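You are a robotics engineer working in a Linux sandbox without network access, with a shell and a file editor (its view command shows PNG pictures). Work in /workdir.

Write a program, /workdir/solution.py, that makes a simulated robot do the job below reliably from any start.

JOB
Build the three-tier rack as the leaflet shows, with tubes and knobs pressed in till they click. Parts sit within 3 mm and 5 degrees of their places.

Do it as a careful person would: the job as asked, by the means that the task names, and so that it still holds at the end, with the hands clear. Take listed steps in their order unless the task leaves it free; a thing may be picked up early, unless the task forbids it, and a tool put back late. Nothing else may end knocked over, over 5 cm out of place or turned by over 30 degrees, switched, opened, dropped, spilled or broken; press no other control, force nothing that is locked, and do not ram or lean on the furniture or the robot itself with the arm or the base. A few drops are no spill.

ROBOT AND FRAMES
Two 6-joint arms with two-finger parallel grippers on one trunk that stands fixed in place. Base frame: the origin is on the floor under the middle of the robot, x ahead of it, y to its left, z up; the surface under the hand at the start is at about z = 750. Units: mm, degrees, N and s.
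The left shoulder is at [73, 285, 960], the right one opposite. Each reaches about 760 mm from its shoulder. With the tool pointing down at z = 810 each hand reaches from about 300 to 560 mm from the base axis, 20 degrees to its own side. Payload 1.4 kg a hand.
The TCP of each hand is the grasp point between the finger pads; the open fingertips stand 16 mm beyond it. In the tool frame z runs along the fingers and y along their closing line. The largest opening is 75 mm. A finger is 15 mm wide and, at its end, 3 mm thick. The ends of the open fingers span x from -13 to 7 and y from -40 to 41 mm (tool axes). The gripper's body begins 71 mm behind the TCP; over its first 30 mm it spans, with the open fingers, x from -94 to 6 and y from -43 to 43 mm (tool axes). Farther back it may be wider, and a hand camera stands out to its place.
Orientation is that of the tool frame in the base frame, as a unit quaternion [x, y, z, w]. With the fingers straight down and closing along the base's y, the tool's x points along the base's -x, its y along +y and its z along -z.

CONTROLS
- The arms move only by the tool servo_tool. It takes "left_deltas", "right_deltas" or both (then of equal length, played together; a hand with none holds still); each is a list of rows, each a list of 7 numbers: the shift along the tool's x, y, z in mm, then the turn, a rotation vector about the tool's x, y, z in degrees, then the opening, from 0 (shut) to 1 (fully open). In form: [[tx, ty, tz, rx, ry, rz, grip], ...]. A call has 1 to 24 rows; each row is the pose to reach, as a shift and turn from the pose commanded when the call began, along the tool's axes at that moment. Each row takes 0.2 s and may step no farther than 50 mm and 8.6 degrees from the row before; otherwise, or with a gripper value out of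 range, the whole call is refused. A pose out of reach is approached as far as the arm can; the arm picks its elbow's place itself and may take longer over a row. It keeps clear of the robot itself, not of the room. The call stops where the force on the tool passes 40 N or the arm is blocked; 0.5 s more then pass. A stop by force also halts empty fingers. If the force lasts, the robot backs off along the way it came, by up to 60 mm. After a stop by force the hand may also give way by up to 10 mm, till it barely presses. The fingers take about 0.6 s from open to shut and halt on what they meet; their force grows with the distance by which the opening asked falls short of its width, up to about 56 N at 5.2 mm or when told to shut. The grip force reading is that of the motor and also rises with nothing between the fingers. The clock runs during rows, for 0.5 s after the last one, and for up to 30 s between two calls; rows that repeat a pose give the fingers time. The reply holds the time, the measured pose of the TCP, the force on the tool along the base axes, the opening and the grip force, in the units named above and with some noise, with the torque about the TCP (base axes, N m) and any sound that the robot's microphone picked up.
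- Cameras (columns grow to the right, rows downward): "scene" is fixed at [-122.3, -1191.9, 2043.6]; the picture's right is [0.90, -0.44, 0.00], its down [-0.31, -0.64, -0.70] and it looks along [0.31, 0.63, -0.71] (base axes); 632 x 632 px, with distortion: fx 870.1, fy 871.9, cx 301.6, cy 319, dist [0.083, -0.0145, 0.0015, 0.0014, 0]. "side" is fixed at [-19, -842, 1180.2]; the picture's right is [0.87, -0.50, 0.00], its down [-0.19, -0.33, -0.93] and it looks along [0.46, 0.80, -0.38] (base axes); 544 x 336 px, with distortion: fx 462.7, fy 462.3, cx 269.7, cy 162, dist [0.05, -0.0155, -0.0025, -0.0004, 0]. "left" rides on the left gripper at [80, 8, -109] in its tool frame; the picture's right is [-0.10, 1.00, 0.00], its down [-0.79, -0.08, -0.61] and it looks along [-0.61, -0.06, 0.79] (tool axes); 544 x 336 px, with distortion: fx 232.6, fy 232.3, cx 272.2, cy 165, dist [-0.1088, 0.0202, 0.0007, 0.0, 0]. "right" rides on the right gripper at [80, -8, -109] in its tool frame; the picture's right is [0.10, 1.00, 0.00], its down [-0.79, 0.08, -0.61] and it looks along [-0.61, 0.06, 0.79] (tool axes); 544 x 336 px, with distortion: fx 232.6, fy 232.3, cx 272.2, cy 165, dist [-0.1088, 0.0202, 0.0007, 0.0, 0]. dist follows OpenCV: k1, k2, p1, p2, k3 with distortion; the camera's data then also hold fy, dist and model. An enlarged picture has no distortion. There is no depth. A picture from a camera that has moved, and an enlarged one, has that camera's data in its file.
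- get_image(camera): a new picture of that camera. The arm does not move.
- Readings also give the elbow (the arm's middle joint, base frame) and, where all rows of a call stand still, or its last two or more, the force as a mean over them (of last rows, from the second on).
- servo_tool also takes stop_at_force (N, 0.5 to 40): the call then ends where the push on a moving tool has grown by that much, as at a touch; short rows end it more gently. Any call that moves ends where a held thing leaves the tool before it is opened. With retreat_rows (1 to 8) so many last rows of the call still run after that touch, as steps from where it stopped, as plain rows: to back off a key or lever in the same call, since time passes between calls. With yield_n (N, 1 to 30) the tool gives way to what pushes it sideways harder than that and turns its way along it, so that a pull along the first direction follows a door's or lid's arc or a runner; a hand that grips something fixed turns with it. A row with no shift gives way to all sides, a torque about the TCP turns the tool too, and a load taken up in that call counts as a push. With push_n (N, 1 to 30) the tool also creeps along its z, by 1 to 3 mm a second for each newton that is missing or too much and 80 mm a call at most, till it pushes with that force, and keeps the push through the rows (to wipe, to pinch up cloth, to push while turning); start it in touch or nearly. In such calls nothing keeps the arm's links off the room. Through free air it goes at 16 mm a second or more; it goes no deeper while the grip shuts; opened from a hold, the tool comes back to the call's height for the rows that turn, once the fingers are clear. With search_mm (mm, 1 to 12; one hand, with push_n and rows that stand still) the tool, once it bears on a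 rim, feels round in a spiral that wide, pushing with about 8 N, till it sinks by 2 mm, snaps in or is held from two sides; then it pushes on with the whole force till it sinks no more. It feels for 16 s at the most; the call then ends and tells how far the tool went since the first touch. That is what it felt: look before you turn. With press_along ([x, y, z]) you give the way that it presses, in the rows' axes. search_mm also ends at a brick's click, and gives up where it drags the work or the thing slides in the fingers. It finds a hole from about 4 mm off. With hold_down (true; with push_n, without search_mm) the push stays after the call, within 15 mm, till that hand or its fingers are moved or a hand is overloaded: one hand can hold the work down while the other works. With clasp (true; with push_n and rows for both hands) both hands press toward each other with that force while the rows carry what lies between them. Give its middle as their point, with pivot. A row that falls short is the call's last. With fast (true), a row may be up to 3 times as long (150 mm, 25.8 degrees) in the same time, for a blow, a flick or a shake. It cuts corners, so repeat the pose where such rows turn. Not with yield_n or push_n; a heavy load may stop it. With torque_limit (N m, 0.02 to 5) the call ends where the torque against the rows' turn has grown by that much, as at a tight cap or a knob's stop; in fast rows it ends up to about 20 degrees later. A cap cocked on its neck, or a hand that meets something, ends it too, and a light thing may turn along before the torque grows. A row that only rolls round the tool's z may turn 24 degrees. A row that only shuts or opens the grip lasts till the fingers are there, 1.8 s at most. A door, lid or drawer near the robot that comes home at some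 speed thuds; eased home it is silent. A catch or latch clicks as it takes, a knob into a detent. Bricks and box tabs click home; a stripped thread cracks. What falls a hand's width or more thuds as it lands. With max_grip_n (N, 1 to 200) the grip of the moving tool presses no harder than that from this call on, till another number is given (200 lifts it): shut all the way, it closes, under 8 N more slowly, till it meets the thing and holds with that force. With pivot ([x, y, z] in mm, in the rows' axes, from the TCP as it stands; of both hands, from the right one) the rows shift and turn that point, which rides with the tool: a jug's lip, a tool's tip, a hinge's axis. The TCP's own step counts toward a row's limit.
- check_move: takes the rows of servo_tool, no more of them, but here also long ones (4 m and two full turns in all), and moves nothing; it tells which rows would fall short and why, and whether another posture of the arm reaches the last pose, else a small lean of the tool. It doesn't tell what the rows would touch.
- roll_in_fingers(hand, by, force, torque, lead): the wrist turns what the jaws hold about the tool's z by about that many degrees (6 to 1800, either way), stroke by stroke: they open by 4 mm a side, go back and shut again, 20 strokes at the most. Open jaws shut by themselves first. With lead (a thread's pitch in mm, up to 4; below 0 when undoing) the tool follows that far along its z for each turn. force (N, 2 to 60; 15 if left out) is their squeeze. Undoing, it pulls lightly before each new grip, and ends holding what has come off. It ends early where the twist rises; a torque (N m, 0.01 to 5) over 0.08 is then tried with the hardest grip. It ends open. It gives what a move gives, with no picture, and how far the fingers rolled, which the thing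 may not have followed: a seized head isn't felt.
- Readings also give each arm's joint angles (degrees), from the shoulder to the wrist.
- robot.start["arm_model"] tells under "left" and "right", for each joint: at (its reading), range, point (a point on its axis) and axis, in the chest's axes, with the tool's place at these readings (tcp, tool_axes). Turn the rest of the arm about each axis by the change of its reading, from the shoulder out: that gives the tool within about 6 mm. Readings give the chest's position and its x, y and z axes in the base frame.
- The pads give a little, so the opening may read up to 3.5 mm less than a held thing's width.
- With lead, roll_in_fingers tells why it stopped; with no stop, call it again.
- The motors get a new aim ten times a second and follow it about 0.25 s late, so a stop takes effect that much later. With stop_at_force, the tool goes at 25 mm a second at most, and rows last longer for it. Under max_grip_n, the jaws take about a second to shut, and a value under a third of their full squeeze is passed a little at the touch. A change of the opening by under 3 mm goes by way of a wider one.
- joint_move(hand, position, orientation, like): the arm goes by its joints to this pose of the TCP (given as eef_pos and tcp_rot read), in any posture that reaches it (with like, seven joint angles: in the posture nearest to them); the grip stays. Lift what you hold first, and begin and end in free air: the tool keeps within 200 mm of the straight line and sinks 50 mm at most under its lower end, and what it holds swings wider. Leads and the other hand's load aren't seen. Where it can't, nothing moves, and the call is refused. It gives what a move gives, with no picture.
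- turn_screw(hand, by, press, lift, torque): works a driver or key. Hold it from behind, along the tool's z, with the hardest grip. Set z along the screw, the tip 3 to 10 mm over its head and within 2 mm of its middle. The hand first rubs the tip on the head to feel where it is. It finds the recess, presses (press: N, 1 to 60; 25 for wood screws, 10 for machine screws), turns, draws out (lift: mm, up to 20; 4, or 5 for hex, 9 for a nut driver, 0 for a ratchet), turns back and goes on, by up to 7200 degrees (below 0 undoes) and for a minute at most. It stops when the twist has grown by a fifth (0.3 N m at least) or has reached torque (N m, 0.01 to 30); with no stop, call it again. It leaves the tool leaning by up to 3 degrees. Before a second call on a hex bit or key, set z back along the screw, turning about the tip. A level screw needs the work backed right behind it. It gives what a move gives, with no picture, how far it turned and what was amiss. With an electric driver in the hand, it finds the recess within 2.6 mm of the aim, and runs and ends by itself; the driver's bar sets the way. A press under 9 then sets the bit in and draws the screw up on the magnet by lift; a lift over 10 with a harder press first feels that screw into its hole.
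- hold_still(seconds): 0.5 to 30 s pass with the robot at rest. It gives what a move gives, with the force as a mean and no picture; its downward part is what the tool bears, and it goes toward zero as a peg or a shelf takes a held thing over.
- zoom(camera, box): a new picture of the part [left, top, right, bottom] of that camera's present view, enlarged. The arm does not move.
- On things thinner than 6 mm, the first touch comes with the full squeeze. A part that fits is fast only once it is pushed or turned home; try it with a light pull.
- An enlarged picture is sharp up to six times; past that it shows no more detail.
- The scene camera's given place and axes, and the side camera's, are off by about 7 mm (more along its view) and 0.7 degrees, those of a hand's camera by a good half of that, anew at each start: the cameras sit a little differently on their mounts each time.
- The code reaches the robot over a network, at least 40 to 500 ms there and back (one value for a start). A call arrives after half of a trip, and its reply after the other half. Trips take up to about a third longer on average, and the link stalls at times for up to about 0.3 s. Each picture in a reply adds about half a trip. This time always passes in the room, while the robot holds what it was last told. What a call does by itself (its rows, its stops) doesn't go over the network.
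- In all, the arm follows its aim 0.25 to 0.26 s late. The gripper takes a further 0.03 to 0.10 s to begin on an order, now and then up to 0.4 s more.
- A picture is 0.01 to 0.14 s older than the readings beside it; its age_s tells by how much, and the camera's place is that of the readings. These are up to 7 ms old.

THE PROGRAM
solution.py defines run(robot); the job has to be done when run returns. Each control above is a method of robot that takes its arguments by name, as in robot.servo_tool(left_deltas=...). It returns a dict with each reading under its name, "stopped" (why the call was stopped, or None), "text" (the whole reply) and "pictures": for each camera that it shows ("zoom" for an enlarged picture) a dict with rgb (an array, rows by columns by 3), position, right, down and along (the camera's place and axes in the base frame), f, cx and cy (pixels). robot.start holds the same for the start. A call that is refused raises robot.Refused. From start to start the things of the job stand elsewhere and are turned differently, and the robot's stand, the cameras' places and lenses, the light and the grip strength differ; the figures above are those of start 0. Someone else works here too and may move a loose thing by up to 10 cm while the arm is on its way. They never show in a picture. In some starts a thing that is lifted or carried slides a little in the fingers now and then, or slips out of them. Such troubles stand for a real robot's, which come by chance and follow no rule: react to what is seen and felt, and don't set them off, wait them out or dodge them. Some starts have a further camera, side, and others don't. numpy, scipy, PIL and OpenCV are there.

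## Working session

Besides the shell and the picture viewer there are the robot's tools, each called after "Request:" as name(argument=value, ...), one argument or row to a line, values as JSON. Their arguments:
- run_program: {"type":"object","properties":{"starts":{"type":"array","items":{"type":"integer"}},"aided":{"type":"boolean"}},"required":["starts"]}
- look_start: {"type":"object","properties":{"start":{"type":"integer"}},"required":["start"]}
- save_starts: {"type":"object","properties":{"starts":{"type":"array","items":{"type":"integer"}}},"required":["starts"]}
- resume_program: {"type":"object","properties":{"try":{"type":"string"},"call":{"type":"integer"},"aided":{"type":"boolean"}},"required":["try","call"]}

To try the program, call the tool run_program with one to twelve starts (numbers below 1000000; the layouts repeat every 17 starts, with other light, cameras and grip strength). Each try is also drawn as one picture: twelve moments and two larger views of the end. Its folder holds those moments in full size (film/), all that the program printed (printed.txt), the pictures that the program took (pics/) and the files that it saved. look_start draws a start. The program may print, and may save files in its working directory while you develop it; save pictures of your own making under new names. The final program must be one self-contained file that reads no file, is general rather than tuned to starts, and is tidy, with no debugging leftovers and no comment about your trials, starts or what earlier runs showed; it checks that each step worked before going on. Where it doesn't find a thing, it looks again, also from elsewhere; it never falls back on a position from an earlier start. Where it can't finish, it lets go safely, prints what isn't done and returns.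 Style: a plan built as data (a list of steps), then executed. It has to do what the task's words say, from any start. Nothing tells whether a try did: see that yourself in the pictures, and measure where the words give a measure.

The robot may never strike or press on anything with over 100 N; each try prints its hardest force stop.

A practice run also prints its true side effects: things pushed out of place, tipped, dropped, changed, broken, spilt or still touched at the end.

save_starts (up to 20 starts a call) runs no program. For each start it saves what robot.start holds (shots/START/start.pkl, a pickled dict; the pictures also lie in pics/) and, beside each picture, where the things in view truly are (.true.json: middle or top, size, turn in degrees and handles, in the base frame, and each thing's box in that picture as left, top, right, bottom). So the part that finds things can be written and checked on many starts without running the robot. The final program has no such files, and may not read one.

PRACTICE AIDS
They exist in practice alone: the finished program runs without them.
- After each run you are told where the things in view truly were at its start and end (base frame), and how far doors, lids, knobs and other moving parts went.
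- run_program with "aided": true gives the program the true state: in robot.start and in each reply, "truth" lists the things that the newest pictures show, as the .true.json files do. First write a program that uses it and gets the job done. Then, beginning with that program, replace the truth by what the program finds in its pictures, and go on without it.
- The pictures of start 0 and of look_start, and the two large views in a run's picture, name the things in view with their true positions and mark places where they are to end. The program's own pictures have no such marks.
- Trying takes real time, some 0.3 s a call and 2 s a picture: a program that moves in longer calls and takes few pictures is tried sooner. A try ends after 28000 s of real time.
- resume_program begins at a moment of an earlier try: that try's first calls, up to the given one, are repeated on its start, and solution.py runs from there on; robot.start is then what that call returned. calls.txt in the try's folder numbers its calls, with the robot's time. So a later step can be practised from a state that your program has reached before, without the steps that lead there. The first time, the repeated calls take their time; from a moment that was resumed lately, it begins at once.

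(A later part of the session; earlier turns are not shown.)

```bash
cd /workdir; cat src/d_vision*
```

```text
# ---------------------------------------------------------------- seeing

class Node:
    """A pose relative to a parent (None is the base frame), with its uncertainty.

    drift is the uncertainty added before each look, for what may have happened since the last one.
    """

    def __init__(self, pose, cov, drift=0.0, parent=None):
        self.pose, self.cov, self.drift, self.parent = pose, cov, drift, parent

    def world(self):
        return self.parent.world() @ self.pose if self.parent else self.pose

    def lineage(self):
        return [self] + (self.parent.lineage() if self.parent else [])


def snapshot(nodes):
    return [(node, node.pose, node.cov) for node in nodes]


def restore(states):
    for node, pose, cov in states:
        node.pose, node.cov = pose, cov


def sigmoid(x):
    return 0.5 + 0.5 * np.tanh(x / 2)


class Lens:
    def __init__(self, picture):
        self.size = np.array(picture["rgb"].shape[1::-1])
        self.focal = np.array([picture["f"], picture.get("fy", picture["f"])], np.float32)
        self.centre = np.array([picture["cx"], picture["cy"]], np.float32)
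        self.distortion = picture.get("dist")

    def pixels(self, points):
        """Where points given in the camera's frame appear."""
        xy = points[..., :2] / np.maximum(points[..., 2:], 1)
        if self.distortion is not None:
            k1, k2, p1, p2 = (float(k) for k in self.distortion[:4])
            x, y = xy[..., 0], xy[..., 1]
            r2 = np.minimum(x * x + y * y, 3)
            gain = 1 + r2 * (k1 + k2 * r2) + 2 * (p1 * y + p2 * x)
            xy = np.stack([x * gain + p2 * r2, y * gain + p1 * r2], -1)
        return xy * self.focal + self.centre

    def covers(self, pixels, border=3):
        return ((pixels > border) & (pixels < self.size - 1 - border)).all(-1)


class View:
    """A picture with the hand that took it, the camera's place on that hand and the grippers in sight."""

    def __init__(self, picture, hand, mount, grippers=(), balance=None):
        self.lens, self.hand, self.mount, self.grippers = Lens(picture), hand, mount, list(grippers)
        self.image = cv2.GaussianBlur(picture["rgb"].astype(np.float32), (0, 0), 0.7)
        self.light = self.image.mean(2)
        self.ambient = cv2.GaussianBlur(self.light, (0, 0), 6) + 20
        logs = np.log(self.image + 6)
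        tint = logs[..., ::2] - logs[..., 1:2]
        self.cast, self.grey = balance or self.table_look(tint)
        self.tint, self.contours = tint - self.cast, None

    def table_look(self, tint):
        """The colour cast and the table's lightness: most of the bright and pale pixels belong to the grey table."""
        pale = tint[::3, ::3][self.light[::3, ::3] > np.median(self.light)]
        counts, a, b = np.histogram2d(*pale.T, bins=40, range=[(-0.3, 0.3)] * 2)
        i, j = np.unravel_index(cv2.GaussianBlur(counts, (0, 0), 2).argmax(), counts.shape)
        cast = np.array([a[i:i + 2].mean(), b[j:j + 2].mean()], np.float32)
        grey = self.light[(norm(tint - cast) < 0.1) & (self.light > 0.3 * np.percentile(self.light, 98))]
        return cast, np.percentile(grey if len(grey) > 500 else self.light, 65)

    def pose(self):
        return self.hand.pose @ self.mount

    def project(self, points):
        return self.lens.pixels(apply(inv(self.pose()), points))

    def likeness(self, colour):
        """For each pixel, from 0 to 1, how much it looks like this colour."""
        match = sigmoid(6 * (1 - norm((self.tint - np.float32(colour.tint)) / np.float32(colour.leeway))))
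        shade = self.light / self.grey
        return match * sigmoid((shade - colour.shade[0]) / 0.05) * sigmoid((colour.shade[1] - shade) / 0.05)

    def slopes(self, pixels, normals, reach):
        """Edge contrast along each normal, in whole pixels from -reach to reach."""
        steps = np.arange(-reach - 0.5, reach + 1, dtype=np.float32)[None, :, None]
        line = (pixels[:, None] + steps * normals[:, None]).astype(np.float32)
        across = (normals[:, None, ::-1] * [1.2, -1.2]).astype(np.float32)
        colours = sum(sample(self.image, line + k * across) for k in (-1, 0, 1)) / 3
        change = np.diff(colours, axis=1)
        shade = change.mean(2)
        tint = change - shade[..., None]
        return np.sqrt(shade ** 2 + 3 * (tint ** 2).sum(2)) / sample(self.ambient, line[:, 1:])

    def contour_maps(self):
        """For eight directions, how near each pixel is to an edge with that normal."""
        if self.contours is None:
            dx, dy = (cv2.Sobel(self.image, -1, *order) / (8 * self.ambient[..., None]) for order in ((1, 0), (0, 1)))
            slopes = []
            for k in range(8):
                change = dx * math.cos(k * math.pi / 8) + dy * math.sin(k * math.pi / 8)
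                shade = change.mean(2)
                slopes.append(np.sqrt(shade ** 2 + 3 * ((change - shade[..., None]) ** 2).sum(2)))
            knee = max(0.025, 3 * float(np.median(slopes[0])))
            clean = [np.maximum(slopes[k] - 1.3 * slopes[k - 4], 0) for k in range(8)]
            self.contours = np.array([cv2.GaussianBlur(cv2.dilate(s / (s + knee), np.ones((3, 3))), (0, 0), 1)
                                      for s in clean])
        return self.contours

    def clear_of(self, solids):
        """1 for the pixels that show none of these solids, else 0."""
        mask = np.ones(self.light.shape, np.uint8)
        for solid, pose in solids:
            corners = apply(inv(self.pose()) @ pose, solid.corners)
            outline = np.linspace(corners[:, None], corners[None], 5).reshape(-1, 3)
            outline = outline[outline[:, 2] > 0.45 * norm(outline)]
            if len(outline) > 2:
                cv2.fillConvexPoly(mask, cv2.convexHull(self.lens.pixels(outline).astype(np.int32)), 0)
        return cv2.erode(mask, np.ones((5, 5))).astype(np.float32)


def sample(image, pixels):
    return cv2.remap(image, pixels[..., 0], pixels[..., 1], cv2.INTER_LINEAR, borderMode=cv2.BORDER_REPLICATE)


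def hidden(points, eye, solids, slack=0.35):
    """Which points have one of the solids between them and the eye."""
    result = np.zeros(len(points), bool)
    rays = eye - points
    for solid, pose in solids:
        towards = apply(pose, solid.middle) - points
        share = np.clip((towards * rays).sum(1) / (rays * rays).sum(1), 0, 1)
        near = np.flatnonzero((norm(towards - share[:, None] * rays) < solid.radius + 1) & ~result)
        if len(near):
            planes = solid.planes @ inv(pose)
            height = points[near] @ planes[:, :3].T + planes[:, 3] + slack
            rate = rays[near] @ planes[:, :3].T + 1e-9
            cut = -height / rate
            result[near] = np.where(rate > 0, cut, 1).min(1) > np.where(rate < 0, cut, 0).max(1)
    return result


def solids_of(parts):
    return [(solid, pose) for part in parts for pose in [part.world()] for solid in part.shape.solids]


def outline(shape, pose, eye):
    """The edge points that a shape doesn't hide itself, their tangents and their weights; creases often don't show."""
    points, tangents = shape.edges(apply(inv(pose), eye))
    world = apply(pose, points)
    beyond = world + 2.5 * (world - eye) / norm(world - eye)[:, None]
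    covered, crease = np.split(hidden(np.vstack([world, beyond]), eye, [(solid, pose) for solid in shape.solids]), 2)
    return points[~covered], tangents[~covered], np.where(crease, 0.3, 1.0)[~covered]


class Trace:
    """The edges of one part in one view: where they should be, and the contrast around them."""

    def __init__(self, view, part, others):
        self.view, self.part = view, part
        pose, eye = part.world(), view.pose()[:3, 3]
        points, tangents, weights = outline(part.shape, pose, eye)
        world = apply(pose, points)
        keep = np.flatnonzero(world[:, 2] > part.sunk_to)
        self.whole = len(keep)
        keep = keep[view.lens.covers(view.project(world[keep]))]
        keep = keep[~hidden(world[keep], eye, others)]
        keep = keep[~hidden(world[keep], eye, view.grippers, -1.0)]
        self.points, self.tangents, self.weights = points[keep], tangents[keep], weights[keep]

    def linearise(self, nodes):
        """Find the pixels, the normals and how far the edges move along them as each node is nudged."""
        view, pose = self.view, self.part.world()
        world = apply(pose, self.points)
        self.pixels = view.project(world)
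        motion = np.stack([view.project(world + 0.1 * axis) - self.pixels for axis in np.eye(3)], 1) / 0.1
        run = np.einsum("ni,nij->nj", self.tangents @ pose[:3, :3].T, motion)
        self.normals = run[:, ::-1] * [-1, 1] / (norm(run)[:, None] + 1e-9)
        pull = np.einsum("nij,nj->ni", motion, self.normals)
        self.scale = float(np.median(norm(pull)))
        self.worth = self.weights * min(1, 50 / self.weights.sum())
        self.rows = np.zeros((len(world), 6 * len(nodes)))
        for node, sign in [(node, 1) for node in self.part.lineage()] + [(view.hand, -1)]:
            axes = node.parent.world()[:3, :3] if node.parent else np.eye(3)
            turn = np.cross(world - node.world()[:3, 3], pull) * RAD
            at = 6 * nodes.index(node)
            self.rows[:, at:at + 6] += sign * np.hstack([pull @ axes, turn @ axes])

    def measure(self, reach):
        """Note the strongest few edges along each normal."""
        self.reach = reach
        slope = self.view.slopes(self.pixels, self.normals, reach)
        knee = max(0.012, 2.5 * float(np.percentile(slope, 35)))
        before, here, after = slope[:, :-2], slope[:, 1:-1], slope[:, 2:]
        peak = (here >= before) & (here > after)
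        self.profile = np.where(peak, here ** 2 / (here ** 2 + knee ** 2), 0)
        places = np.arange(1 - reach, reach) + 0.5 * (before - after) / np.where(peak, before - 2 * here + after, -1e9)
        pull = self.profile * here ** 0.25
        strongest = np.argsort(-pull)[:, :7]
        self.places, self.strength, self.pull = (np.take_along_axis(a, strongest, 1) for a in (places, self.profile, pull))

    def match(self, expected, window):
        """The most likely edge near the expected place of each point: (place, strength)."""
        best = (self.pull * np.exp(-0.5 * ((self.places - expected[..., None]) / window) ** 2)).argmax(-1)
        rows = np.arange(len(self.points))
        return self.places[rows, best], self.strength[rows, best]

    def window(self, mm):
        return max(mm * self.scale, 0.6 + 0.5 * mm)

    def agreement(self, expected):
        """The share of the outline that lies on edges running its way, with all directions counting alike."""
        window = self.window(0.6)
        places, strength = self.match(expected, window / 2)
        pixels = self.pixels + self.normals * expected[:, None]
        across = self.view.slopes(pixels, self.normals, 2).max(1)
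        along = self.view.slopes(pixels, self.normals[:, ::-1] * [1, -1], 1).mean(1)
        found = (np.abs(places - expected) < window) & (strength > 0.4) & (across > 2.5 * along)
        direction = np.rint(np.arctan2(*self.normals.T) * 4 / math.pi).astype(int) % 4
        weights = self.weights / (np.bincount(direction, self.weights)[direction] + 6)
        return float(weights @ found / weights.sum())


def best_shift(traces, sigma, rank):
    """The shift of the whole outline that puts most of it on edges (or the runner-up, by rank)."""
    reach = traces[0].reach
    every = max(1, sum(len(t.points) for t in traces) // 160)
    normals = np.vstack([t.normals[::every] for t in traces]).astype(np.float32)
    blur = max(1.0, 0.7 * traces[0].scale)
    strength = np.vstack([(t.profile * t.weights[:, None])[::every] for t in traces])
    strength = cv2.GaussianBlur(strength, (int(3 * blur) * 2 + 1, 1), blur)
    steps = np.arange(2 - reach, reach - 1, max(1.0, 0.5 * blur), dtype=np.float32)
    shifts = np.stack(np.meshgrid(steps, steps), -1).reshape(-1, 2)
    shifts = shifts[norm(shifts) < reach - 2]
    columns = np.rint(shifts @ normals.T).astype(int) + reach - 1
    score = strength[np.arange(len(normals)), columns].mean(1) * (1 - 0.03 * (norm(shifts) / sigma) ** 2)
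    for _ in range(rank):
        score[norm(shifts - shifts[score.argmax()]) < 4 * blur] = -np.inf
    return shifts[score.argmax()]


class Fit:
    """Moves parts, what carries them and the cameras' hands till the outlines lie on the pictures' edges."""
    PASSES = (((3.0, 2.2), 1, 2), ((1.6, 1.1, 0.7), 40, 4), ((0.7, 0.5), 1, 3))    # windows, starts, rounds

    def __init__(self, views, parts, scenery=(), rank=0):
        self.views, self.parts, self.scenery = views, parts, [*parts, *(p for p in scenery if p not in parts)]
        self.nodes = list(dict.fromkeys([n for p in parts for n in p.lineage()] + [v.hand for v in views]))
        self.before, self.chance = snapshot(self.nodes), np.random.default_rng(0)
        self.prior = block_diag(*(node.cov + node.drift for node in self.nodes))
        self.information = np.linalg.inv(self.prior)
        self.trace()
        self.search(rank)
        for windows, starts, rounds in self.PASSES:
            for _ in range(rounds):
                if self.refine(windows, starts) < 0.3 * windows[-1]:
                    break
        self.shares = {trace: trace.agreement(trace.rows @ self.step) for trace in self.traces}
        for i, node in enumerate(self.nodes):
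            node.cov = self.posterior[6 * i:6 * i + 6, 6 * i:6 * i + 6]

    def trace(self):
        traces = [Trace(view, part, solids_of(p for p in self.scenery if p is not part))
                  for view in self.views for part in self.parts]
        self.traces = [trace for trace in traces if len(trace.points) >= 8]
        for trace in self.traces:
            trace.linearise(self.nodes)

    def moved(self):
        return np.concatenate([offset(node.pose, pose) for node, pose, _ in self.before])

    def solve(self, findings, moved, starts=1):
        """Least-squares steps and their covariances for findings (trace, places, weights) with a row for each start."""
        hessian, gradient = np.tile(self.information, (starts, 1, 1)), np.tile(-self.information @ moved, (starts, 1))
        for trace, places, weights in findings:
            weights = np.atleast_2d(weights * trace.worth / max(0.5, 0.35 * trace.scale) ** 2)
            hessian += (trace.rows.T * weights[:, None]) @ trace.rows
            gradient += (weights * places) @ trace.rows
        cov = np.linalg.inv(hessian)
        return np.einsum("sij,sj->si", cov, gradient), cov

    def take(self, step):
        for node, change in zip(self.nodes, step.reshape(-1, 6)):
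            node.pose = nudge(node.pose, change)

    def search(self, rank):
        """Slide each rigid group of outlines over its picture, as far as its uncertainty allows."""
        groups, findings = {}, []
        for trace in self.traces:
            groups.setdefault((trace.view, trace.part.lineage()[-1]), []).append(trace)
        for traces in groups.values():
            sigma = max(np.percentile(np.sqrt(((t.rows @ self.prior) * t.rows).sum(1)), 80) for t in traces)
            for trace in traces:
                trace.measure(int(np.clip(3 * sigma, 4, 80)) + 2)
            shift = best_shift(traces, sigma, rank)
            findings += [(t, t.normals @ shift, 0.03) for t in traces]
        self.take(self.solve(findings, self.moved())[0][0])

    def refine(self, windows, starts):
        """Draw the outlines to the edges within ever narrower windows, and keep the best of several scattered starts.

        Gives how far they moved.
        """
        self.trace()
        moved = self.moved()
        scatter = np.linalg.cholesky(self.solve([(t, 0, 0.0006) for t in self.traces], moved)[1][0])
        steps = self.chance.normal(size=(starts, len(moved))) @ scatter.T * np.linspace(0, 1.5, starts)[:, None]
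        for trace in self.traces:
            trace.measure(int(2.5 * trace.window(windows[0] + 2 * (starts > 1))) + 3)
        for mm in np.repeat(windows, 2):
            findings = []
            for trace in self.traces:
                expected, window = steps @ trace.rows.T, trace.window(mm)
                places, strength = trace.match(expected, window)
                findings.append((trace, places, strength / (1 + ((places - expected) / window) ** 2 / 2) ** 2))
            steps, cov = self.solve(findings, moved, starts)
        doubt = (((moved + steps) @ self.information) * (moved + steps)).sum(1)
        best = np.argmax(sum(weights @ trace.worth for trace, _, weights in findings) - 0.25 * doubt)
        self.step, self.posterior = steps[best], cov[best]
        self.take(self.step)
        return max([np.abs(trace.rows @ self.step).mean() / trace.scale for trace in self.traces], default=0.0)

    def quality(self, *parts):
        """How well the outlines of these parts agree with the pictures, from 0 to 1."""
        traces = [trace for trace in self.traces if trace.part in parts]
        return sum(self.shares[t] * len(t.points) for t in traces) / (4 + sum(len(t.points) for t in traces))

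    def shown(self, part):
        """The share of a part's outline that the best of the pictures shows."""
        return max([len(t.points) / t.whole for t in self.traces if t.part is part], default=0.0)

    def surprise(self):
        """By how many standard deviations the node that moved most did so."""
        moved = self.moved()
        return math.sqrt((moved * (self.information @ moved)).reshape(-1, 6).sum(1).max())


def colour_share(view, part):
    """How much of the part's area in the picture has the part's colour."""
    points = apply(part.world(), part.shape.inside)
    pixels = view.project(points)
    seen = view.lens.covers(pixels) & (points[:, 2] > part.sunk_to) & ~hidden(points, view.pose()[:3, 3], view.grippers, -1)
    if seen.sum() < 4:
        return 0.0
    return float(sample(view.likeness(part.kind.colour), pixels[seen][None].astype(np.float32)).mean())


def sightings(view, kind, postures, places, count):
    """The best matches (score, pose) for a kind of part, tried in each posture at each place (x, y, z)."""
    shape, camera = kind.shape, view.pose()
    clear = view.clear_of(view.grippers)
    colour, contours = view.likeness(kind.colour) * clear, view.contour_maps()
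    to_camera = camera[:3, :3].astype(np.float32)

    def spots(places, points):
        local = ((places - camera[:3, 3]) @ to_camera).astype(np.float32)[:, None] + (points @ to_camera).astype(np.float32)
        pixels = view.lens.pixels(local)
        x, y = np.clip(np.rint(pixels), 0, view.lens.size - 1).astype(int).transpose(2, 0, 1)
        return y, x, clear[y, x] * view.lens.covers(pixels)

    def colour_score(places, posture):
        y, x, seen = spots(places, apply(posture, shape.inside))
        return (colour[y, x] * seen).sum(1) / np.maximum(seen.sum(1), 0.7 * len(shape.inside))

    places = places[spots(places, apply(postures[0], shape.middle)[None])[2][:, 0] > 0]
    likely = np.max([colour_score(places, p) for p in postures[::max(1, len(postures) // 3)]], 0)
    order = np.argsort(-likely)[:kind.shortlist]
    places = places[order[likely[order] > 0.25]]
    scores = np.zeros((len(places), len(postures)))
    tiles = np.unique(places[:, :2] // 120, axis=0, return_inverse=True)[1]
    for tile, (k, posture) in itertools.product(np.unique(tiles), enumerate(postures)):
        here = places[tiles == tile]
        pose = move(*here.mean(0)) @ posture
        points, tangents, weights = (a[::max(1, len(a) // 120)] for a in outline(shape, pose, camera[:3, 3]))
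        run = view.project(apply(pose, points + tangents)) - view.project(apply(pose, points))
        bins = np.rint(np.arctan2(run[:, 0], -run[:, 1]) * 8 / math.pi).astype(int) % 8
        y, x, seen = spots(here, apply(posture, points))
        edges = (contours[bins, y, x] * seen) @ weights / np.maximum(seen @ weights, 0.7 * weights.sum())
        scores[tiles == tile, k] = edges * np.sqrt(colour_score(here, posture))
    found = []
    while len(found) < count and len(places) and scores.max() > 0.1:
        i, k = np.unravel_index(scores.argmax(), scores.shape)
        found.append((scores[i, k], move(*places[i]) @ postures[k]))
        close = norm(places - places[i]) < max(16, 0.3 * shape.radius)
        alike = [angle_between(p[:3, 0], postures[k][:3, 0]) < 25 for p in postures]
        scores[np.ix_(close, alike)] = 0
    return found
```

```bash
cd /workdir; cat src/e_arm* src/f_room*
```

```text
# ---------------------------------------------------------------- moving an arm

FULL_OPENING = 75.0
STIFFNESS = np.array([80, 80, 80, 10, 10, 10.0])          # N m / rad
FRICTION_LAG = np.array([0.27, 0.7, 0.4, 0.5, 0.43, 0.33])  # degrees by which a moving joint trails its command
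RUN_UP = np.array([1.0, 1.5, 1.2, 1.4, 1.4, 1.4])
JOINT_DOUBT = spread(0.2, 0.1, 0.1, 0.15, 0.15, 0.15)
BIAS_DOUBT = np.array([1.2, 0.6, 0.7, 2.8, 2.8, 2.8])
FOOTING_DOUBT = np.array([3.5, 3.0, 2.0, 0.4, 0.6, 0.01])


def camera_pose(picture):
    left, _, right = np.linalg.svd(np.array([picture["right"], picture["down"], picture["along"]]).T)
    return make_pose(left @ right, picture["position"])


class Arm:
    """One arm. Joint angles and poses are the true ones; bias is what the readings lack."""

    def __init__(self, robot, name):
        self.robot, self.name, self.side = robot, name, 1 if name == "left" else -1
        self.bias, self.calibrated = np.zeros(6), False
        self.footing = np.eye(4)                # how the arm's base is off
        self.correction = np.eye(4)             # that, and what the last look found amiss in this posture
        self.way, self.trim = np.ones(6), np.zeros(6)
        self.hand, self.held, self.grasp, self.heard = Node(np.eye(4), None), None, None, False
        self.grip, self.balance, self.setbacks = FULL_OPENING, None, []
        picture = robot.start["pictures"].get(name) or robot.get_image(camera=name)["pictures"][name]
        self.lens = Lens(picture)
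        self.read(robot.start)
        self.nominal_mount = self.mount = inv(self.hand.pose) @ camera_pose(picture)
        self.aim, self.command = self.q, None

    # ---- readings

    def read(self, reply):
        """Take the joint angles from a reply; its pose of the tool makes them finer."""
        angles = np.delete(np.array(reply[self.name + "_joint angles"], float), 2)
        pose = make_pose(Rotation.from_quat(reply[self.name + "_tcp_rot"]).as_matrix(), reply[self.name + "_eef_pos"])
        rates = jacobian(self.side, angles)
        weighted = rates.T / np.array([0.1, 0.1, 0.1, 0.05, 0.05, 0.05]) ** 2
        error = offset(pose, forward(self.side, angles))
        self.opening = float(reply[self.name + "_opening"])
        self.note(angles + np.linalg.solve(weighted @ rates + np.eye(6) / 0.035 ** 2, weighted @ error))

    def note(self, reading):
        self.reading, self.q = reading, reading + self.bias
        rates = jacobian(self.side, self.q)
        doubt = JOINT_DOUBT if self.calibrated else spread(*BIAS_DOUBT)
        self.hand.pose = self.pose_at(self.q)
        self.hand.cov = rates @ doubt @ rates.T + spread(1.2, 1.2, 1.2, 0.2, 0.2, 0.2)

    def pose_at(self, q):
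        return self.correction @ forward(self.side, q)

    def reach(self, pose):
        return inverse(self.side, inv(self.correction) @ pose)

    def joints(self, pose):
        q = self.reach(pose)
        if q is None or joint_room(q - self.bias) < 0:
            raise Trouble(f"the {self.name} hand cannot reach that far")
        return q

    def trust_look(self):
        self.correction = self.hand.pose @ inv(forward(self.side, self.q))

    def forget_look(self):
        self.correction, self.trim = self.footing, np.zeros(6)
        self.note(self.reading)

    @contextlib.contextmanager
    def heading_for(self, pose):
        """Note a pose of the tool at which, or on the way to which, something goes wrong."""
        self.forget_look()
        try:
            yield
        except Trouble:
            self.setbacks.append(pose)
            raise

    def setbacks_near(self, pose):
        return sum(norm(change[:3]) < 25 and norm(change[3:]) < 25 for other in self.setbacks for change in [offset(other, pose)])

    def solids(self):
        return [(solid, self.hand.pose @ pose) for solid, pose in gripper_solids(self.opening)]

    def photograph(self, points=None):
        """A picture of the whole view, or enlarged on these points."""
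        if points is None:
            picture = self.robot.get_image(camera=self.name)["pictures"][self.name]
        else:
            size = self.lens.size
            pixels = np.clip(self.lens.pixels(apply(inv(self.hand.pose @ self.mount), points)), 0, size)
            half = size / 2 * np.clip((np.ptp(pixels, axis=0) / size).max(), 1 / 5.5, 0.9)
            middle = np.clip((pixels.min(0) + pixels.max(0)) / 2, half, size - half)
            frame = [int(round(v)) for v in (*(middle - half), *(middle + half))]
            picture = self.robot.zoom(camera=self.name, box=frame)["pictures"]["zoom"]
        reading = inverse(self.side, camera_pose(picture) @ inv(self.nominal_mount))
        self.note(self.reading if reading is None else reading)
        return picture

    # ---- commands

    def take_command(self):
        """Give the arm an absolute command where it stands, so that the next rows start from a known pose."""
        self.command, self.aim = self.reading, self.q
        pose = forward(self.side, self.command)
        self.read(self.robot.joint_move(hand=self.name, position=pose[:3, 3].tolist(),
                                        orientation=Rotation.from_matrix(pose[:3, :3]).as_quat().tolist(),
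                                        like=np.insert(self.command, 2, 0).tolist()))

    def give(self, q, force, point):
        """How far the joints give when the tool exerts this force at this point."""
        wrench = np.r_[force, np.cross(point - self.pose_at(q)[:3, 3], force) * RAD]
        return jacobian(self.side, q).T @ wrench / (1000 * STIFFNESS * RAD ** 2)

    def command_for(self, q):
        command = q - self.bias + FRICTION_LAG * self.way + self.trim
        if self.held:
            middle = apply(self.pose_at(q) @ self.held.pose, self.held.shape.middle)
            command += self.give(q, self.held.kind.weight * UP, middle)
        return command

    def send(self, commands):
        """Play joint commands, one a row, as calls of servo_tool."""
        if self.command is None:
            self.take_command()
        commands = list(commands)
        while commands:
            base, rows, last = inv(forward(self.side, self.command)), [], self.command
            while commands and len(rows) < 24:
                row = offset(base @ forward(self.side, commands[0]), np.eye(4))
                step = row - (rows[-1] if rows else 0)
                if norm(row[3:]) > 120:
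                    break
                if norm(step[:3]) > 48 or norm(step[3:]) > 8.2:
                    commands.insert(0, (last + commands[0]) / 2)
                else:
                    rows.append(row)
                    last = commands.pop(0)
            if not rows:
                commands.insert(0, (last + commands[0]) / 2)
                continue
            grip = min(1.0, self.grip / FULL_OPENING)
            reply = self.robot.servo_tool(**{self.name + "_deltas": [[*row.tolist(), grip] for row in rows]})
            self.command = last
            self.read(reply)
            self.heard |= "snap" in str(reply.get("heard"))
            if reply["stopped"]:
                self.command, self.aim = None, self.q
                raise Trouble(reply["stopped"])

    def follow(self, path, pace=40.0, hold=0):
        """Go through joint postures at about pace mm a row, easing in and out, and ahead of the joints' friction."""
        path = np.array([self.aim, *path])
        lengths = [max(norm(d[:3]) / pace, norm(d[3:]) / min(7, pace / 2), 1e-6)
                   for a, b in zip(path, path[1:]) for d in [jacobian(self.side, (a + b) / 2) @ (b - a)]]
        marks = np.r_[0, np.cumsum(lengths)]
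        count = math.ceil(marks[-1]) + (2 if marks[-1] > 1.5 else 0)
        speeds = np.minimum(np.minimum(np.arange(1, count + 1) / 2, np.arange(count, 0, -1) / 3), 1)
        commands, turned_at = [], path[0].copy()
        for mark in np.cumsum(speeds) / speeds.sum() * marks[-1]:
            q = np.array([np.interp(mark, marks, column) for column in path.T])
            turned_at = np.where((q - turned_at) * self.way > 0, q, turned_at)
            self.way = np.where((q - turned_at) * self.way < -0.12, -self.way, self.way)
            commands.append(self.command_for(q))
        self.send(commands + commands[-1:] * hold)
        self.aim = path[-1]

    def line(self, start, end):
        change = offset(end, start)
        count = math.ceil(norm(change[:3]) / 15 + 1e-6)
        return [self.joints(nudge(start, change * k / count)) for k in range(1, count + 1)]

    def slide(self, *poses, pace=12.0):
        """Go to each pose in a straight line."""
        poses = [self.pose_at(self.aim), *poses]
        self.follow([q for a, b in zip(poses, poses[1:]) for q in self.line(a, b)], pace)

    def miss(self):
        """From where the tool is to where it was sent."""
        return offset(self.pose_at(self.aim), self.hand.pose)

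    def settle(self, tolerance):
        """Work off what friction and sag have left."""
        for _ in range(3):
            if norm(self.miss()[:3]) < tolerance:
                return
            error = self.aim - self.q
            off = np.abs(error) > 0.1
            same = np.sign(error) == self.way
            self.trim += np.where(off & same, error, np.where(off, 0.3 * error, 0))
            self.way = np.where(off, np.sign(error), self.way)
            self.send([self.command_for(self.aim)] * 2)

    def run_up(self, pose, rise=12.0):
        """Come to a pose from above, each joint always from the same side, which makes friction repeat."""
        q = self.joints(pose)
        back = self.joints(move(z=rise) @ pose) - q
        back[[0, 4, 5]] = -1e-3
        start = q + np.sign(back) * np.maximum(np.abs(back), RUN_UP * min(1, rise / 12))
        here = self.pose_at(self.aim)
        self.follow([self.joints(move(z=max(0, pose[2, 3] + rise / 2 - here[2, 3])) @ here), start, start], 14)
        self.follow([q], 5)
        self.trim += 0.7 * np.clip(self.aim - self.q, -1.5, 1.5)

    def push(self, force, point):
        """Press at a point where the tool stands, winding up each joint by just what it will give."""
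        command = self.reading + self.give(self.q, force, point)
        self.send(np.linspace(self.command, command, 5)[[1, 2, 3, 4, 4]])

    def relax(self):
        """Stay where the tool is and take the force off."""
        self.aim = self.q
        if self.command is None:
            self.take_command()
        self.send(np.linspace(self.command, self.reading, 4)[1:])

    def rise(self, height):
        """Go straight up by this much, or as far as the arm can."""
        start = self.pose_at(self.aim)
        for z in np.arange(height, 0, -5):
            q = self.reach(move(z=z) @ start)
            if q is not None and joint_room(q - self.bias) > 1:
                return self.slide(move(z=z) @ start)

    # ---- holding

    def set_grip(self, opening):
        self.grip = opening
        if self.command is None:
            self.take_command()
        self.send([self.command] * 2)

    def take(self, part, grasp):
        """Shut the fingers on a part. Says whether they met something of its width."""
        tool, self.grasp = part.world() @ grasp.pose, grasp
        self.set_grip(0)
        if not self.holds():
            self.set_grip(grasp.opening)
            return False
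        slip = offset(inv(tool) @ self.hand.pose, np.eye(4)) * [1, 0, 1, 0, 1, 0]
        part.set_held(self.hand, inv(grasp.pose @ nudge(np.eye(4), slip)))
        self.held = part
        self.relax()
        return True

    def holds(self):
        return 0.35 * self.grasp.width < self.opening < self.grasp.width + 2.5

    def check_hold(self):
        if not self.holds():
            raise Trouble(f"the {self.held.kind.name} slipped out of the fingers")

    def hold(self):
        """The grasp as it is now."""
        return self.grasp._replace(pose=inv(self.held.pose))

    def load(self):
        return self.held and (self.held.shape, self.held.pose)

    def let_go(self):
        self.relax()
        part, self.held = self.held, None
        part.set_loose(part.world())
        self.set_grip(self.grasp.release)


# ---------------------------------------------------------------- keeping clear of things

HAND_SPHERES = np.array([(-44, 0, -125, 50), (-44, 0, -80, 68), (-20, 0, -40, 50), (0, 0, 0, 28), (45, 0, -135, 25),
                         (92, 0, -124, 30)], float)
TUCKED = [(240, 1000, 25), (330, 1060, 32), (330, 1130, 45), (420, 1110, 45)]   # out from the arm's base, height, lean
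ROOMY = 18.0
LEVERS = np.array([7, 7, 6, 4.5, 4, 3])     # mm by which a degree of each joint moves the hand


def posture(side, inward, out, height, lean):
    """Joint angles with the tool in the arm's own plane, which is turned inward by so many degrees."""
    heading = -side * inward
    return inverse(side, move(*(arm_base(side)[:2] + out * rz(heading)[:2, 0]), height) @ pointing(heading, lean))


def arm_spheres(side, q):
    """Spheres (x, y, z, radius) round the links, and round the hand."""
    frames = chain(side, q)
    shoulder, elbow, wrist, roll = (frame[:3, 3] for frame in frames[1:5])
    centres = np.vstack([np.linspace(shoulder, elbow, 4), np.linspace(elbow, wrist, 5)[1:], roll])
    return (np.c_[centres, [55] * 7 + [60, 68]],
            np.c_[apply(frames[-1], HAND_SPHERES[:, :3]), HAND_SPHERES[:, 3]])


def sphere_gap(some, others):
    return (norm(some[:, None, :3] - others[None, :, :3]) - some[:, None, 3] - others[None, :, 3]).min()


def solid_gap(solid, points):
    """A lower bound of the distance from each point to the solid."""
    return (points @ solid.planes[:, :3].T + solid.planes[:, 3]).max(1)


def furniture(block_places):
    """What stands round the work, as solids to keep out of, for the block of tubes at any of these places."""
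    trolley = box((52, 500), (705, 1400), (TABLE, 1500))
    leaflet = box((120, 500), (105, 545), (TABLE,)) + box((275, 500), (105, 545), (TABLE + 310,))
    laundry = box((-15, 500), (-600, -180), (TABLE, TABLE + 150))
    return [Solid([np.add(corner, (*place, 0)) for corner in corners for place in block_places])
            for corners in (trolley, leaflet, laundry)]


class Room(namedtuple("Room", "cloud floor furniture bystander")):
    """Obstacles: a cloud of points over a floor, the furniture, and the spheres of an arm that stands by."""

    def bounds_gap(self, points):
        """Distance to the floor, to the furniture and to the robot's own stand."""
        x, z = points[:, 0], points[:, 2]
        return min((z - self.floor).min(), np.maximum(x - 115, z - 1010).min(),
                   *(solid_gap(solid, points).min() for solid in self.furniture))

    def clearance(self, arm, q, opening, load=None):
        """The least distance of the hand from anything; load is (shape, pose in the tool frame)."""
        tool = arm.pose_at(q)
        pieces = gripper_solids(opening)
        links, hand = arm_spheres(arm.side, q)
        gaps = [40.0, self.bounds_gap(apply(tool, np.vstack([apply(pose, solid.skin) for solid, pose in pieces])))]
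        gaps += [(solid_gap(solid, links[:, :3]) - links[:, 3]).min() for solid in self.furniture]
        if load:
            pieces.append((load[0].bounds, load[1]))
            gaps.append(self.bounds_gap(apply(tool @ load[1], load[0].bounds.skin)))
        if self.bystander is not None:
            gaps.append(sphere_gap(np.vstack([links, hand]), self.bystander) - 10)
            if load:
                centres = apply(inv(tool @ load[1]), self.bystander[:, :3])
                gaps.append((solid_gap(load[0].bounds, centres) - self.bystander[:, 3]).min() - 10)
        local = apply(inv(tool), self.cloud)
        local = local[(local * local).sum(1) < 270 ** 2]
        for solid, pose in pieces:
            rays = local - apply(pose, solid.middle)
            near = local[(rays * rays).sum(1) < (solid.radius + 30) ** 2]
            if len(near):
                gaps.append(solid_gap(solid, apply(inv(pose), near)).min())
        tall = self.cloud[self.cloud[:, 2] > links[5:, 2].min() - 100][::3]
        if len(tall):
            gaps.append(sphere_gap(links[5:], np.c_[tall, np.zeros(len(tall))]))
        return min(gaps)

    def route(self, arm, goal, opening, load):
        """A short and clear way to a posture, or None."""
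        ends, chance = [arm.aim, goal], np.random.default_rng(0)
        tight = [self.clearance(arm, q, opening, load) for q in ends]

        def clear(q):
            need = min([ROOMY] + [gap - 2 + 0.12 * norm((q - end) * LEVERS) for gap, end in zip(tight, ends)])
            return self.clearance(arm, q, opening, load) >= need

        stops, legs = list(ends), {}
        for batch in waypoints(arm.side, ends, chance):
            stops += [q for q in batch if joint_room(q) > 2 and clear(q)]
            cost = norm((np.array(stops)[:, None] - stops) * LEVERS) + 25
            while len(legs) < 1500:
                for (i, j), passable in legs.items():
                    cost[i, j] = cost[j, i] = cost[i, j] * passable
                onward, way = dijkstra(cost, indices=1, return_predecessors=True)[1], [0]
                while way[-1] not in (1, -9999):
                    way.append(onward[way[-1]])
                if way[-1] != 1:
                    break
                for i, j in zip(way, way[1:]):
                    if (i, j) not in legs:
                        between = np.linspace(stops[i], stops[j], int(cost[i, j] / 15) + 2)[1:-1]
                        legs[i, j] = all(clear(q) for q in chance.permutation(between))
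                if all(legs[leg] for leg in zip(way, way[1:])):
                    return [stops[i] for i in way[1:]]
        return None


def waypoints(side, ends, chance):
    """Batches of postures to go by: first the ends raised or drawn in, then ever more at random."""
    raised = [inverse(side, move(z=rise) @ forward(side, q)) for q in ends for rise in (35, 80, 130)]
    yield raised + [np.r_[q[0], posture(side, 0, *tuck)[1:4], wrist]
                    for q in ends for tuck in TUCKED for wrist in (q[4:], (90, 0))]
    low, high = np.min(ends, 0) - 30, np.max(ends, 0) + 30
    for _ in range(5):
        planes = [posture(side, 0, *chance.uniform((150, 880, 0), (520, 1250, 80))) for _ in range(30)]
        batch = [np.r_[q[0], plane[1:4], q[4:]] for plane in planes if plane is not None for q in [chance.uniform(low, high)]]
        yield batch + [q + chance.normal(size=6) * size / LEVERS for q in ends for size in np.linspace(15, 90, 12)]


def strain(q):
    """How awkward a posture is; infinite where it can't be taken."""
    room = joint_room(q)
    if room < 5:
        return math.inf
    return ((q[4] - 90) / 40) ** 2 + (q[5] / 75) ** 2 + (max(0, 16 - room) / 9) ** 2 + (max(0, q[0] - 62) / 6) ** 2
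```

```bash
cd /workdir; cat src/g_bench*
```

```text
# ---------------------------------------------------------------- the bench: what stands where, and looking for it

LOOSE_DRIFT = spread(2, 2, 1, 0.3, 0.3, 1.2)
RACK_DRIFT = spread(1.5, 1.5, 0.4, 0.15, 0.15, 0.8)
HELD_DRIFT = spread(1.5, 0.3, 1.5, 0.5, 1.2, 0.5)
SEATED_DOUBT = spread(0.4, 0.4, 0.4, 0.3, 0.3, 0.3)
SURVEY = [(8, 260, 985, -4), (52, 240, 985, -4), (36, 420, 985, 9), (-4, 420, 985, 12), (-36, 340, 985, 2),
          (-35, 180, 985, -8)]   # inward, out, height, lean
PARKED = (-15, 240, 1000, 25)
BENCH, MAP_CELL = ((160, 730), (-560, 720)), 5
GOOD_FIT, SURE_FIT = 0.48, 0.63
WIDER_SEARCHES = [(1, 1, 0), (11, 0, 0), (11, 0, 7), (11, 0, -7), (11, 1, 0), (11, 0, 15), (11, 0, -15), (11, 2, 0),
                  (11, 0, 25), (11, 0, -25)]   # added drift, rank of the match to start from, turn


class Part(Node):
    """A part that is loose, held by a hand, or seated on a tray."""

    def __init__(self, kind, pose):
        self.kind, self.shape = kind, kind.shape
        self.set_loose(pose)

    def set_loose(self, pose):
        self.pose, self.parent, self.seat = pose, None, None
        self.cov, self.drift = spread(7, 7, 5, self.kind.wobble, self.kind.wobble, 5), LOOSE_DRIFT

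    def set_held(self, hand, pose):
        """In the fingers it can slide and turn about the grasp point."""
        lever = np.eye(6)
        lever[:3, 3:] = np.cross(np.eye(3), pose[:3, 3]).T * RAD
        self.pose, self.parent, self.seat = pose, hand, None
        self.drift = lever @ HELD_DRIFT @ lever.T
        self.cov = 3 * self.drift

    def set_seated(self, goal):
        self.pose, self.parent, self.seat = goal.pose, goal.tray, goal
        self.cov, self.drift = SEATED_DOUBT, 0.0

    def swivel(self, angle):
        """Turn it about the fingers' closing line if it is held, or else about the vertical."""
        self.pose = ry(angle) @ self.pose if self.parent else nudge(self.pose, [0, 0, 0, 0, 0, angle])

    def upright(self):
        return self.world()[2, 2] > 0.9

    def middle(self):
        return apply(self.world(), self.shape.middle)

    def corners(self, margin=0.0):
        corners = self.shape.bounds.corners
        return apply(self.world(), corners + margin * np.sign(corners - self.shape.middle))

    def bottom(self):
        return apply(self.world(), self.shape.corners)[:, 2].min()

    @property
    def sunk_to(self):
        """A tube that stands loose has its stub hidden in the block."""
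        return self.pose[2, 3] - 1 if self.kind is TUBE and self.parent is None and self.upright() else -math.inf


def grid(xs, ys, cell, heights):
    return np.array(np.meshgrid(np.arange(*xs, cell), np.arange(*ys, cell), heights), float).reshape(3, -1).T


class Bench:
    def __init__(self, robot):
        self.arms = [Arm(robot, "left"), Arm(robot, "right")]
        self.parts, self.lost, self.fixtures, self.space = [], [], np.zeros((0, 3)), None
        self.floor = TABLE + 115    # nothing is known below this till the bench has been surveyed
        self.furniture = furniture(box((470, 540), (-355, -145)))

    def other(self, arm):
        return self.arms[arm is self.arms[0]]

    def room(self, without=(), bystander=None):
        clouds = [apply(p.world(), p.shape.cloud) for p in self.parts if p not in without]
        spheres = bystander and np.vstack(arm_spheres(bystander.side, bystander.q))
        return Room(np.vstack([self.fixtures, *clouds]), self.floor, self.furniture, spheres)

    # ---- getting about

    def travel(self, arm, goal):
        """Go to a posture by a clear way; the other arm is sent aside if it is in the way."""
        arm.forget_look()
        load, opening = arm.load(), arm.opening if arm.held else max(arm.opening, arm.grip)
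        for last_try in (False, True):
            room = self.room([arm.held], self.other(arm))
            in_the_way = Room(room.cloud[:0], 0, [], room.bystander).clearance(arm, goal, opening, load) < 10
            way = None if in_the_way and not last_try else room.route(arm, goal, opening, load)
            if way:
                return arm.follow(way, 30 if arm.held else 42)
            if last_try or norm(goal - posture(arm.side, *PARKED)) < 1:
                raise Trouble(f"there is no clear way for the {arm.name} hand")
            self.park(self.other(arm))

    def park(self, arm):
        goal = posture(arm.side, *PARKED)
        if np.abs(goal - arm.aim).max() > 1:
            self.travel(arm, goal)

    # ---- looking

    def view(self, arm, points=None):
        picture = arm.photograph(points)
        grippers = arm.solids()[:5] + self.other(arm).solids()
        view = View(picture, arm.hand, arm.mount, grippers, None if points is None else arm.balance)
        if points is None:
            arm.balance = (arm.balance[0] if arm.balance else view.cast, view.grey)
        return view

    def fit(self, views, *groups, helpers=()):
        """Fit groups of parts to the views, and say whether each group is recognised.

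        Unless they are plainly where they were expected, the best of several wider searches counts.
        """
        parts = [*itertools.chain(*groups), *helpers]
        movers = list(dict.fromkeys(part.lineage()[-1] if part.seat else part for part in parts))
        first = Fit(views, parts, self.parts)
        best = (min(first.quality(*group) for group in groups), snapshot(first.nodes))
        if best[0] > SURE_FIT and first.surprise() < 4:
            return True
        for widen, rank, turn in WIDER_SEARCHES:
            restore(first.before)
            for mover in movers:
                mover.cov = mover.cov + widen * mover.drift
            movers[0].swivel(turn)
            fit = Fit(views, parts, self.parts, rank)
            quality = min(fit.quality(*group) for group in groups)
            if quality > best[0] + 0.02:
                best = (quality, snapshot(fit.nodes))
            elif best[0] > SURE_FIT and quality > best[0] - 0.02:
                break
        restore(best[1] if best[0] > GOOD_FIT else first.before)
        return best[0] > GOOD_FIT

    def discover(self, arm, view, kind, postures, places, count):
        """New parts of a kind in a whole view, each confirmed in an enlarged picture."""
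        def convincing(view, part, turns, least):
            start, results = snapshot([part, arm.hand]), []
            for turn in turns:
                restore(start)
                part.pose = part.pose @ turn
                fit = Fit([view], [part], self.parts + found)
                results.append((fit.quality(part) * (fit.shown(part) > 0.55), snapshot(fit.nodes)))
            quality, best = max(results, key=lambda result: result[0])
            restore(best)
            return quality > least and colour_share(view, part) > 0.4 and self.plausible(part, found)

        found = []
        for _, pose in sightings(view, kind, postures, places, 2 * count + 6):
            part, hand = Part(kind, pose), snapshot([arm.hand])
            if len(found) < count and self.plausible(part, found) and convincing(view, part, [np.eye(4)], 0.25):
                restore(hand)
                part.set_loose(part.pose)
                if convincing(self.view(arm, part.corners(14)), part, kind.lookalikes, 0.5 + 3 / kind.shape.radius):
                    found.append(part)
            restore(hand)
        return found

    def plausible(self, part, others):
        """Whether a part can be there: on the bench, and not in the place of another."""
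        grounded = -9 < part.bottom() - TABLE < 30 or not all(arm.calibrated for arm in self.arms)
        return grounded and not any(norm(p.middle() - part.middle()) < min(0.9 * p.shape.radius, part.shape.radius, 30)
                                    for p in self.parts + others)

    def missing(self, kind):
        return kind.count - sum(part.kind is kind for part in self.parts)

    def scan(self, arm, kinds, around=None):
        """Take one whole picture and note the parts in it that are still missing."""
        view = self.view(arm)
        centre, reach = (view.pose()[:2, 3], 400) if around is None else (around[:2], 140)
        for kind in kinds:
            if self.missing(kind):
                places = grid(*BENCH, kind.cell, TABLE + 4)
                places = places[norm(places[:, :2] - centre) < reach]
                self.parts += self.discover(arm, view, kind, kind.standing(), places, self.missing(kind))
        view.hand, view.contours = Node(arm.hand.pose, arm.hand.cov), None
        return view

    def tour(self, arms, turn=0):
        """Take each arm through the survey postures, turned by so many degrees; yields the arm at each."""
        for arm in arms:
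            for inward, out, height, lean in SURVEY:
                choices = [posture(arm.side, inward + turn, out - back, height + rise, lean + rise / 4)
                           for rise in (0, 50, 100) for back in (0, 30, 60, 90)]
                clear = (q for q in choices if joint_room(q) > 1 and self.room().clearance(arm, q, FULL_OPENING) > ROOMY)
                if (q := next(clear, None)) is not None:
                    self.travel(arm, q)
                    yield arm
            self.park(arm)

    def search(self, kinds, turns=(0, -14, 14)):
        """Look about till nothing of these kinds is missing."""
        for turn in turns:
            stops = self.tour(self.arms, turn)
            while any(self.missing(kind) for kind in kinds) and (arm := next(stops, None)):
                self.scan(arm, kinds)

    def lose(self, part):
        self.parts.remove(part)
        self.lost.append(part)

    def locate(self, arm, part):
        """Measure a loose part from where the hand is. If it has gone, look for it round about."""
        if self.fit([self.view(arm, part.corners(16))], [part]):
            return part
        self.lose(part)
        before = list(self.parts)
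        self.scan(arm, [part.kind], part.middle())
        found = [p for p in self.parts if p not in before]
        if not found:
            raise Trouble(f"the {part.kind.name} is not where it was")
        return found[0]

    # ---- calibration

    def calibrate(self):
        """Find each camera's place from its own fingers, and the joints' bias from views of the green tray."""
        for arm in self.arms:
            self.find_mount(arm, self.view(arm))
        self.park(self.arms[1])
        for _ in range(4):
            try:
                return self.find_bias()
            except Trouble as trouble:
                print("Calibrating again:", trouble)
                self.parts = []
        raise Trouble("the arms could not be calibrated")

    def find_mount(self, arm, view):
        fingers = Node(np.eye(4), spread(4, 4, 4, 0.3, 0.3, 0.3), parent=Node(np.eye(4), np.eye(6) * 1e-6))
        fingers.shape, fingers.sunk_to = fingers_shape(arm.opening), -math.inf
        view.hand, view.mount, view.grippers = fingers.parent, arm.nominal_mount, []
        if Fit([view], [fingers]).quality(fingers) > 0.6:
            arm.mount = inv(fingers.pose) @ arm.nominal_mount

    def varied_postures(self, arm, target, count):
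        """Postures as unlike each other as may be, from which the camera sees the target clear of the fingers."""
        heading, sight = bearing(target - arm_base(arm.side)), (arm.mount @ rx(19))[:3, 2]
        choices = []
        for turn, lean, roll, distance in itertools.product((0, -25, 25, -50, 50), (15, 0, 30), (0, -20, 20), (300, 350)):
            axes = pointing(heading + turn, lean) @ rx(roll)
            tool = move(*(target - apply(axes, arm.mount[:3, 3] + distance * sight))) @ axes
            q = inverse(arm.side, tool)
            if strain(q) < 3 and self.room().clearance(arm, q, FULL_OPENING) > ROOMY:
                choices.append(q)
        chosen = choices[:1]
        while len(chosen) < min(count, len(choices)):
            chosen.append(max(choices, key=lambda q: min(norm(q - other) for other in chosen)))
        return chosen[:1] + sorted(chosen[1:], key=lambda q: q[5])

    def find_bias(self):
        """The left arm looks first and last, which shows that the tray has stayed where it was."""
        self.scan(self.arms[0], [GREEN])
        self.search([GREEN])
        if self.missing(GREEN):
            raise Trouble("the green tray is nowhere to be seen")
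        sights = []
        for arm, share in zip([*self.arms, self.arms[0]], (slice(5), slice(6), slice(-1, None))):
            self.park(self.other(arm))
            for q in self.varied_postures(arm, self.parts[0].middle(), 6)[share]:
                self.travel(arm, q)
                if not any(a is arm for a, _, _ in sights):
                    self.find_mount(arm, self.view(arm, apply(arm.hand.pose, box((7,), (-55, 55), (-35, 25)))))
                self.parts[0].cov = spread(7, 7, 7, 2.5, 2.5, 2.5)
                tray = self.locate(arm, self.parts[0])
                sights.append((arm, arm.reading, inv(arm.hand.pose) @ tray.pose))
                misfits = self.solve_bias(sights, tray)
        if not all(arm.calibrated for arm in self.arms) or (misfits > 5).sum() > 1 or misfits[-1] > 5:
            raise Trouble("the views of the green tray disagree")

    def solve_bias(self, sights, tray):
        """Set biases and footings so that all sights agree on one tray, level on the table. Gives their misfits."""
        posts, doubt = [(*post, 0) for post in POSTS], np.r_[np.tile(np.r_[BIAS_DOUBT, FOOTING_DOUBT], 2), [100] * 6]

        def unpack(x):
            return {arm: (own[:6], nudge(base, own[6:]) @ inv(base)) for arm, own in zip(self.arms, x[:24].reshape(2, 12))
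                    for base in [move(*arm_base(arm.side))]}

        def misfits(x):
            pose, errors, result = nudge(tray.pose, x[24:]), unpack(x), []
            for arm, reading, seen in sights:
                world = errors[arm][1] @ forward(arm.side, reading + errors[arm][0]) @ seen
                twin = pose if world[:3, 0] @ pose[:3, 0] > 0 else pose @ rz(180)
                shift, turn = np.split(offset(world, twin), 2)
                result.append(np.r_[shift, 4 * turn])
            return np.array(result), apply(pose, posts)[:, 2] - TABLE - GREEN.stand

        def residuals(scaled):
            scatter, heights = misfits(scaled * doubt)
            scatter /= (1 + (norm(scatter)[:, None] / 3) ** 2) ** 0.3
            return np.r_[scatter.ravel(), np.arctan(heights / 2) * 8, scaled]

        x = least_squares(residuals, np.zeros(30), x_scale="jac", ftol=1e-4).x * doubt
        scatter = misfits(x)[0]
        tray.pose = nudge(tray.pose, x[24:])
        for arm, (bias, footing) in unpack(x).items():
            arm.aim, arm.bias, arm.footing = arm.aim + bias - arm.bias, bias, footing
            arm.calibrated = sum(a is arm for a, _, _ in sights) >= 4
            arm.forget_look()
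        return norm(scatter)

    # ---- the survey

    def survey(self):
        """Find all parts, what they stand in, and the bare table."""
        views = []
        for arm in self.tour(self.arms[::-1]):
            views.append(self.scan(arm, KINDS))
            if not self.missing(TUBE):
                self.furniture = furniture([np.mean([p.pose[:2, 3] for p in self.parts if p.kind is TUBE], 0)])
        self.search(KINDS, turns=(-14,))
        self.floor = TABLE + 55
        self.note_stands()
        self.map_table(views)

    def note_stands(self):
        """The tubes stand in a block and each divider in a holder."""
        stands = {TUBE: ((-82, 25), (-28, 29), 0), DIVIDER: ((-20, 21), (-9, 10), 11)}
        tops = [grid(*stands[part.kind][:2], 6, stands[part.kind][2]) + part.pose[:3, 3]
                for part in self.parts if part.kind in stands]
        tops = np.vstack([self.fixtures, *tops])
        self.fixtures = tops[np.unique(np.round(tops[:, :2] / 6), axis=0, return_index=True)[1]]

    def map_table(self, views):
        """For each point of the table, the distance to the nearest one that is not bare or just under a loose part."""
        points = grid(*BENCH, MAP_CELL, TABLE)
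        votes = np.zeros(len(points))
        for view in views:
            pixels = view.project(points)
            clear = view.clear_of([(part.shape.bounds, part.world()) for part in self.parts] + view.grippers)
            verdict = sample(clear * (2 * view.likeness(TABLE_COLOUR) - 1), pixels[None].astype(np.float32))[0]
            votes += verdict * view.lens.covers(pixels) * (norm(points[:, :2] - view.pose()[:2, 3]) < 400)
        for part in self.parts:
            if part.bottom() < TABLE + 5 and part.kind in (GREEN, CUP, KNOB):
                votes += 0.3 * (solid_gap(part.shape.bounds, apply(inv(part.world()), points)) < 45)
        bare = cv2.medianBlur((votes > 0.2).astype(np.uint8).reshape(-1, len(range(*BENCH[0], MAP_CELL))), 5)
        self.space = MAP_CELL * cv2.distanceTransform(np.pad(bare, 1), cv2.DIST_L2, 5)[1:-1, 1:-1]

    def bare_around(self, points):
        """How far the bare table extends round each of these points."""
        cells = np.rint((points[..., :2] - [BENCH[0][0], BENCH[1][0]]) / MAP_CELL).astype(int)
        columns, rows = np.moveaxis(np.clip(cells, 0, np.array(self.space.shape[::-1]) - 1), -1, 0)
        return self.space[rows, columns]
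```

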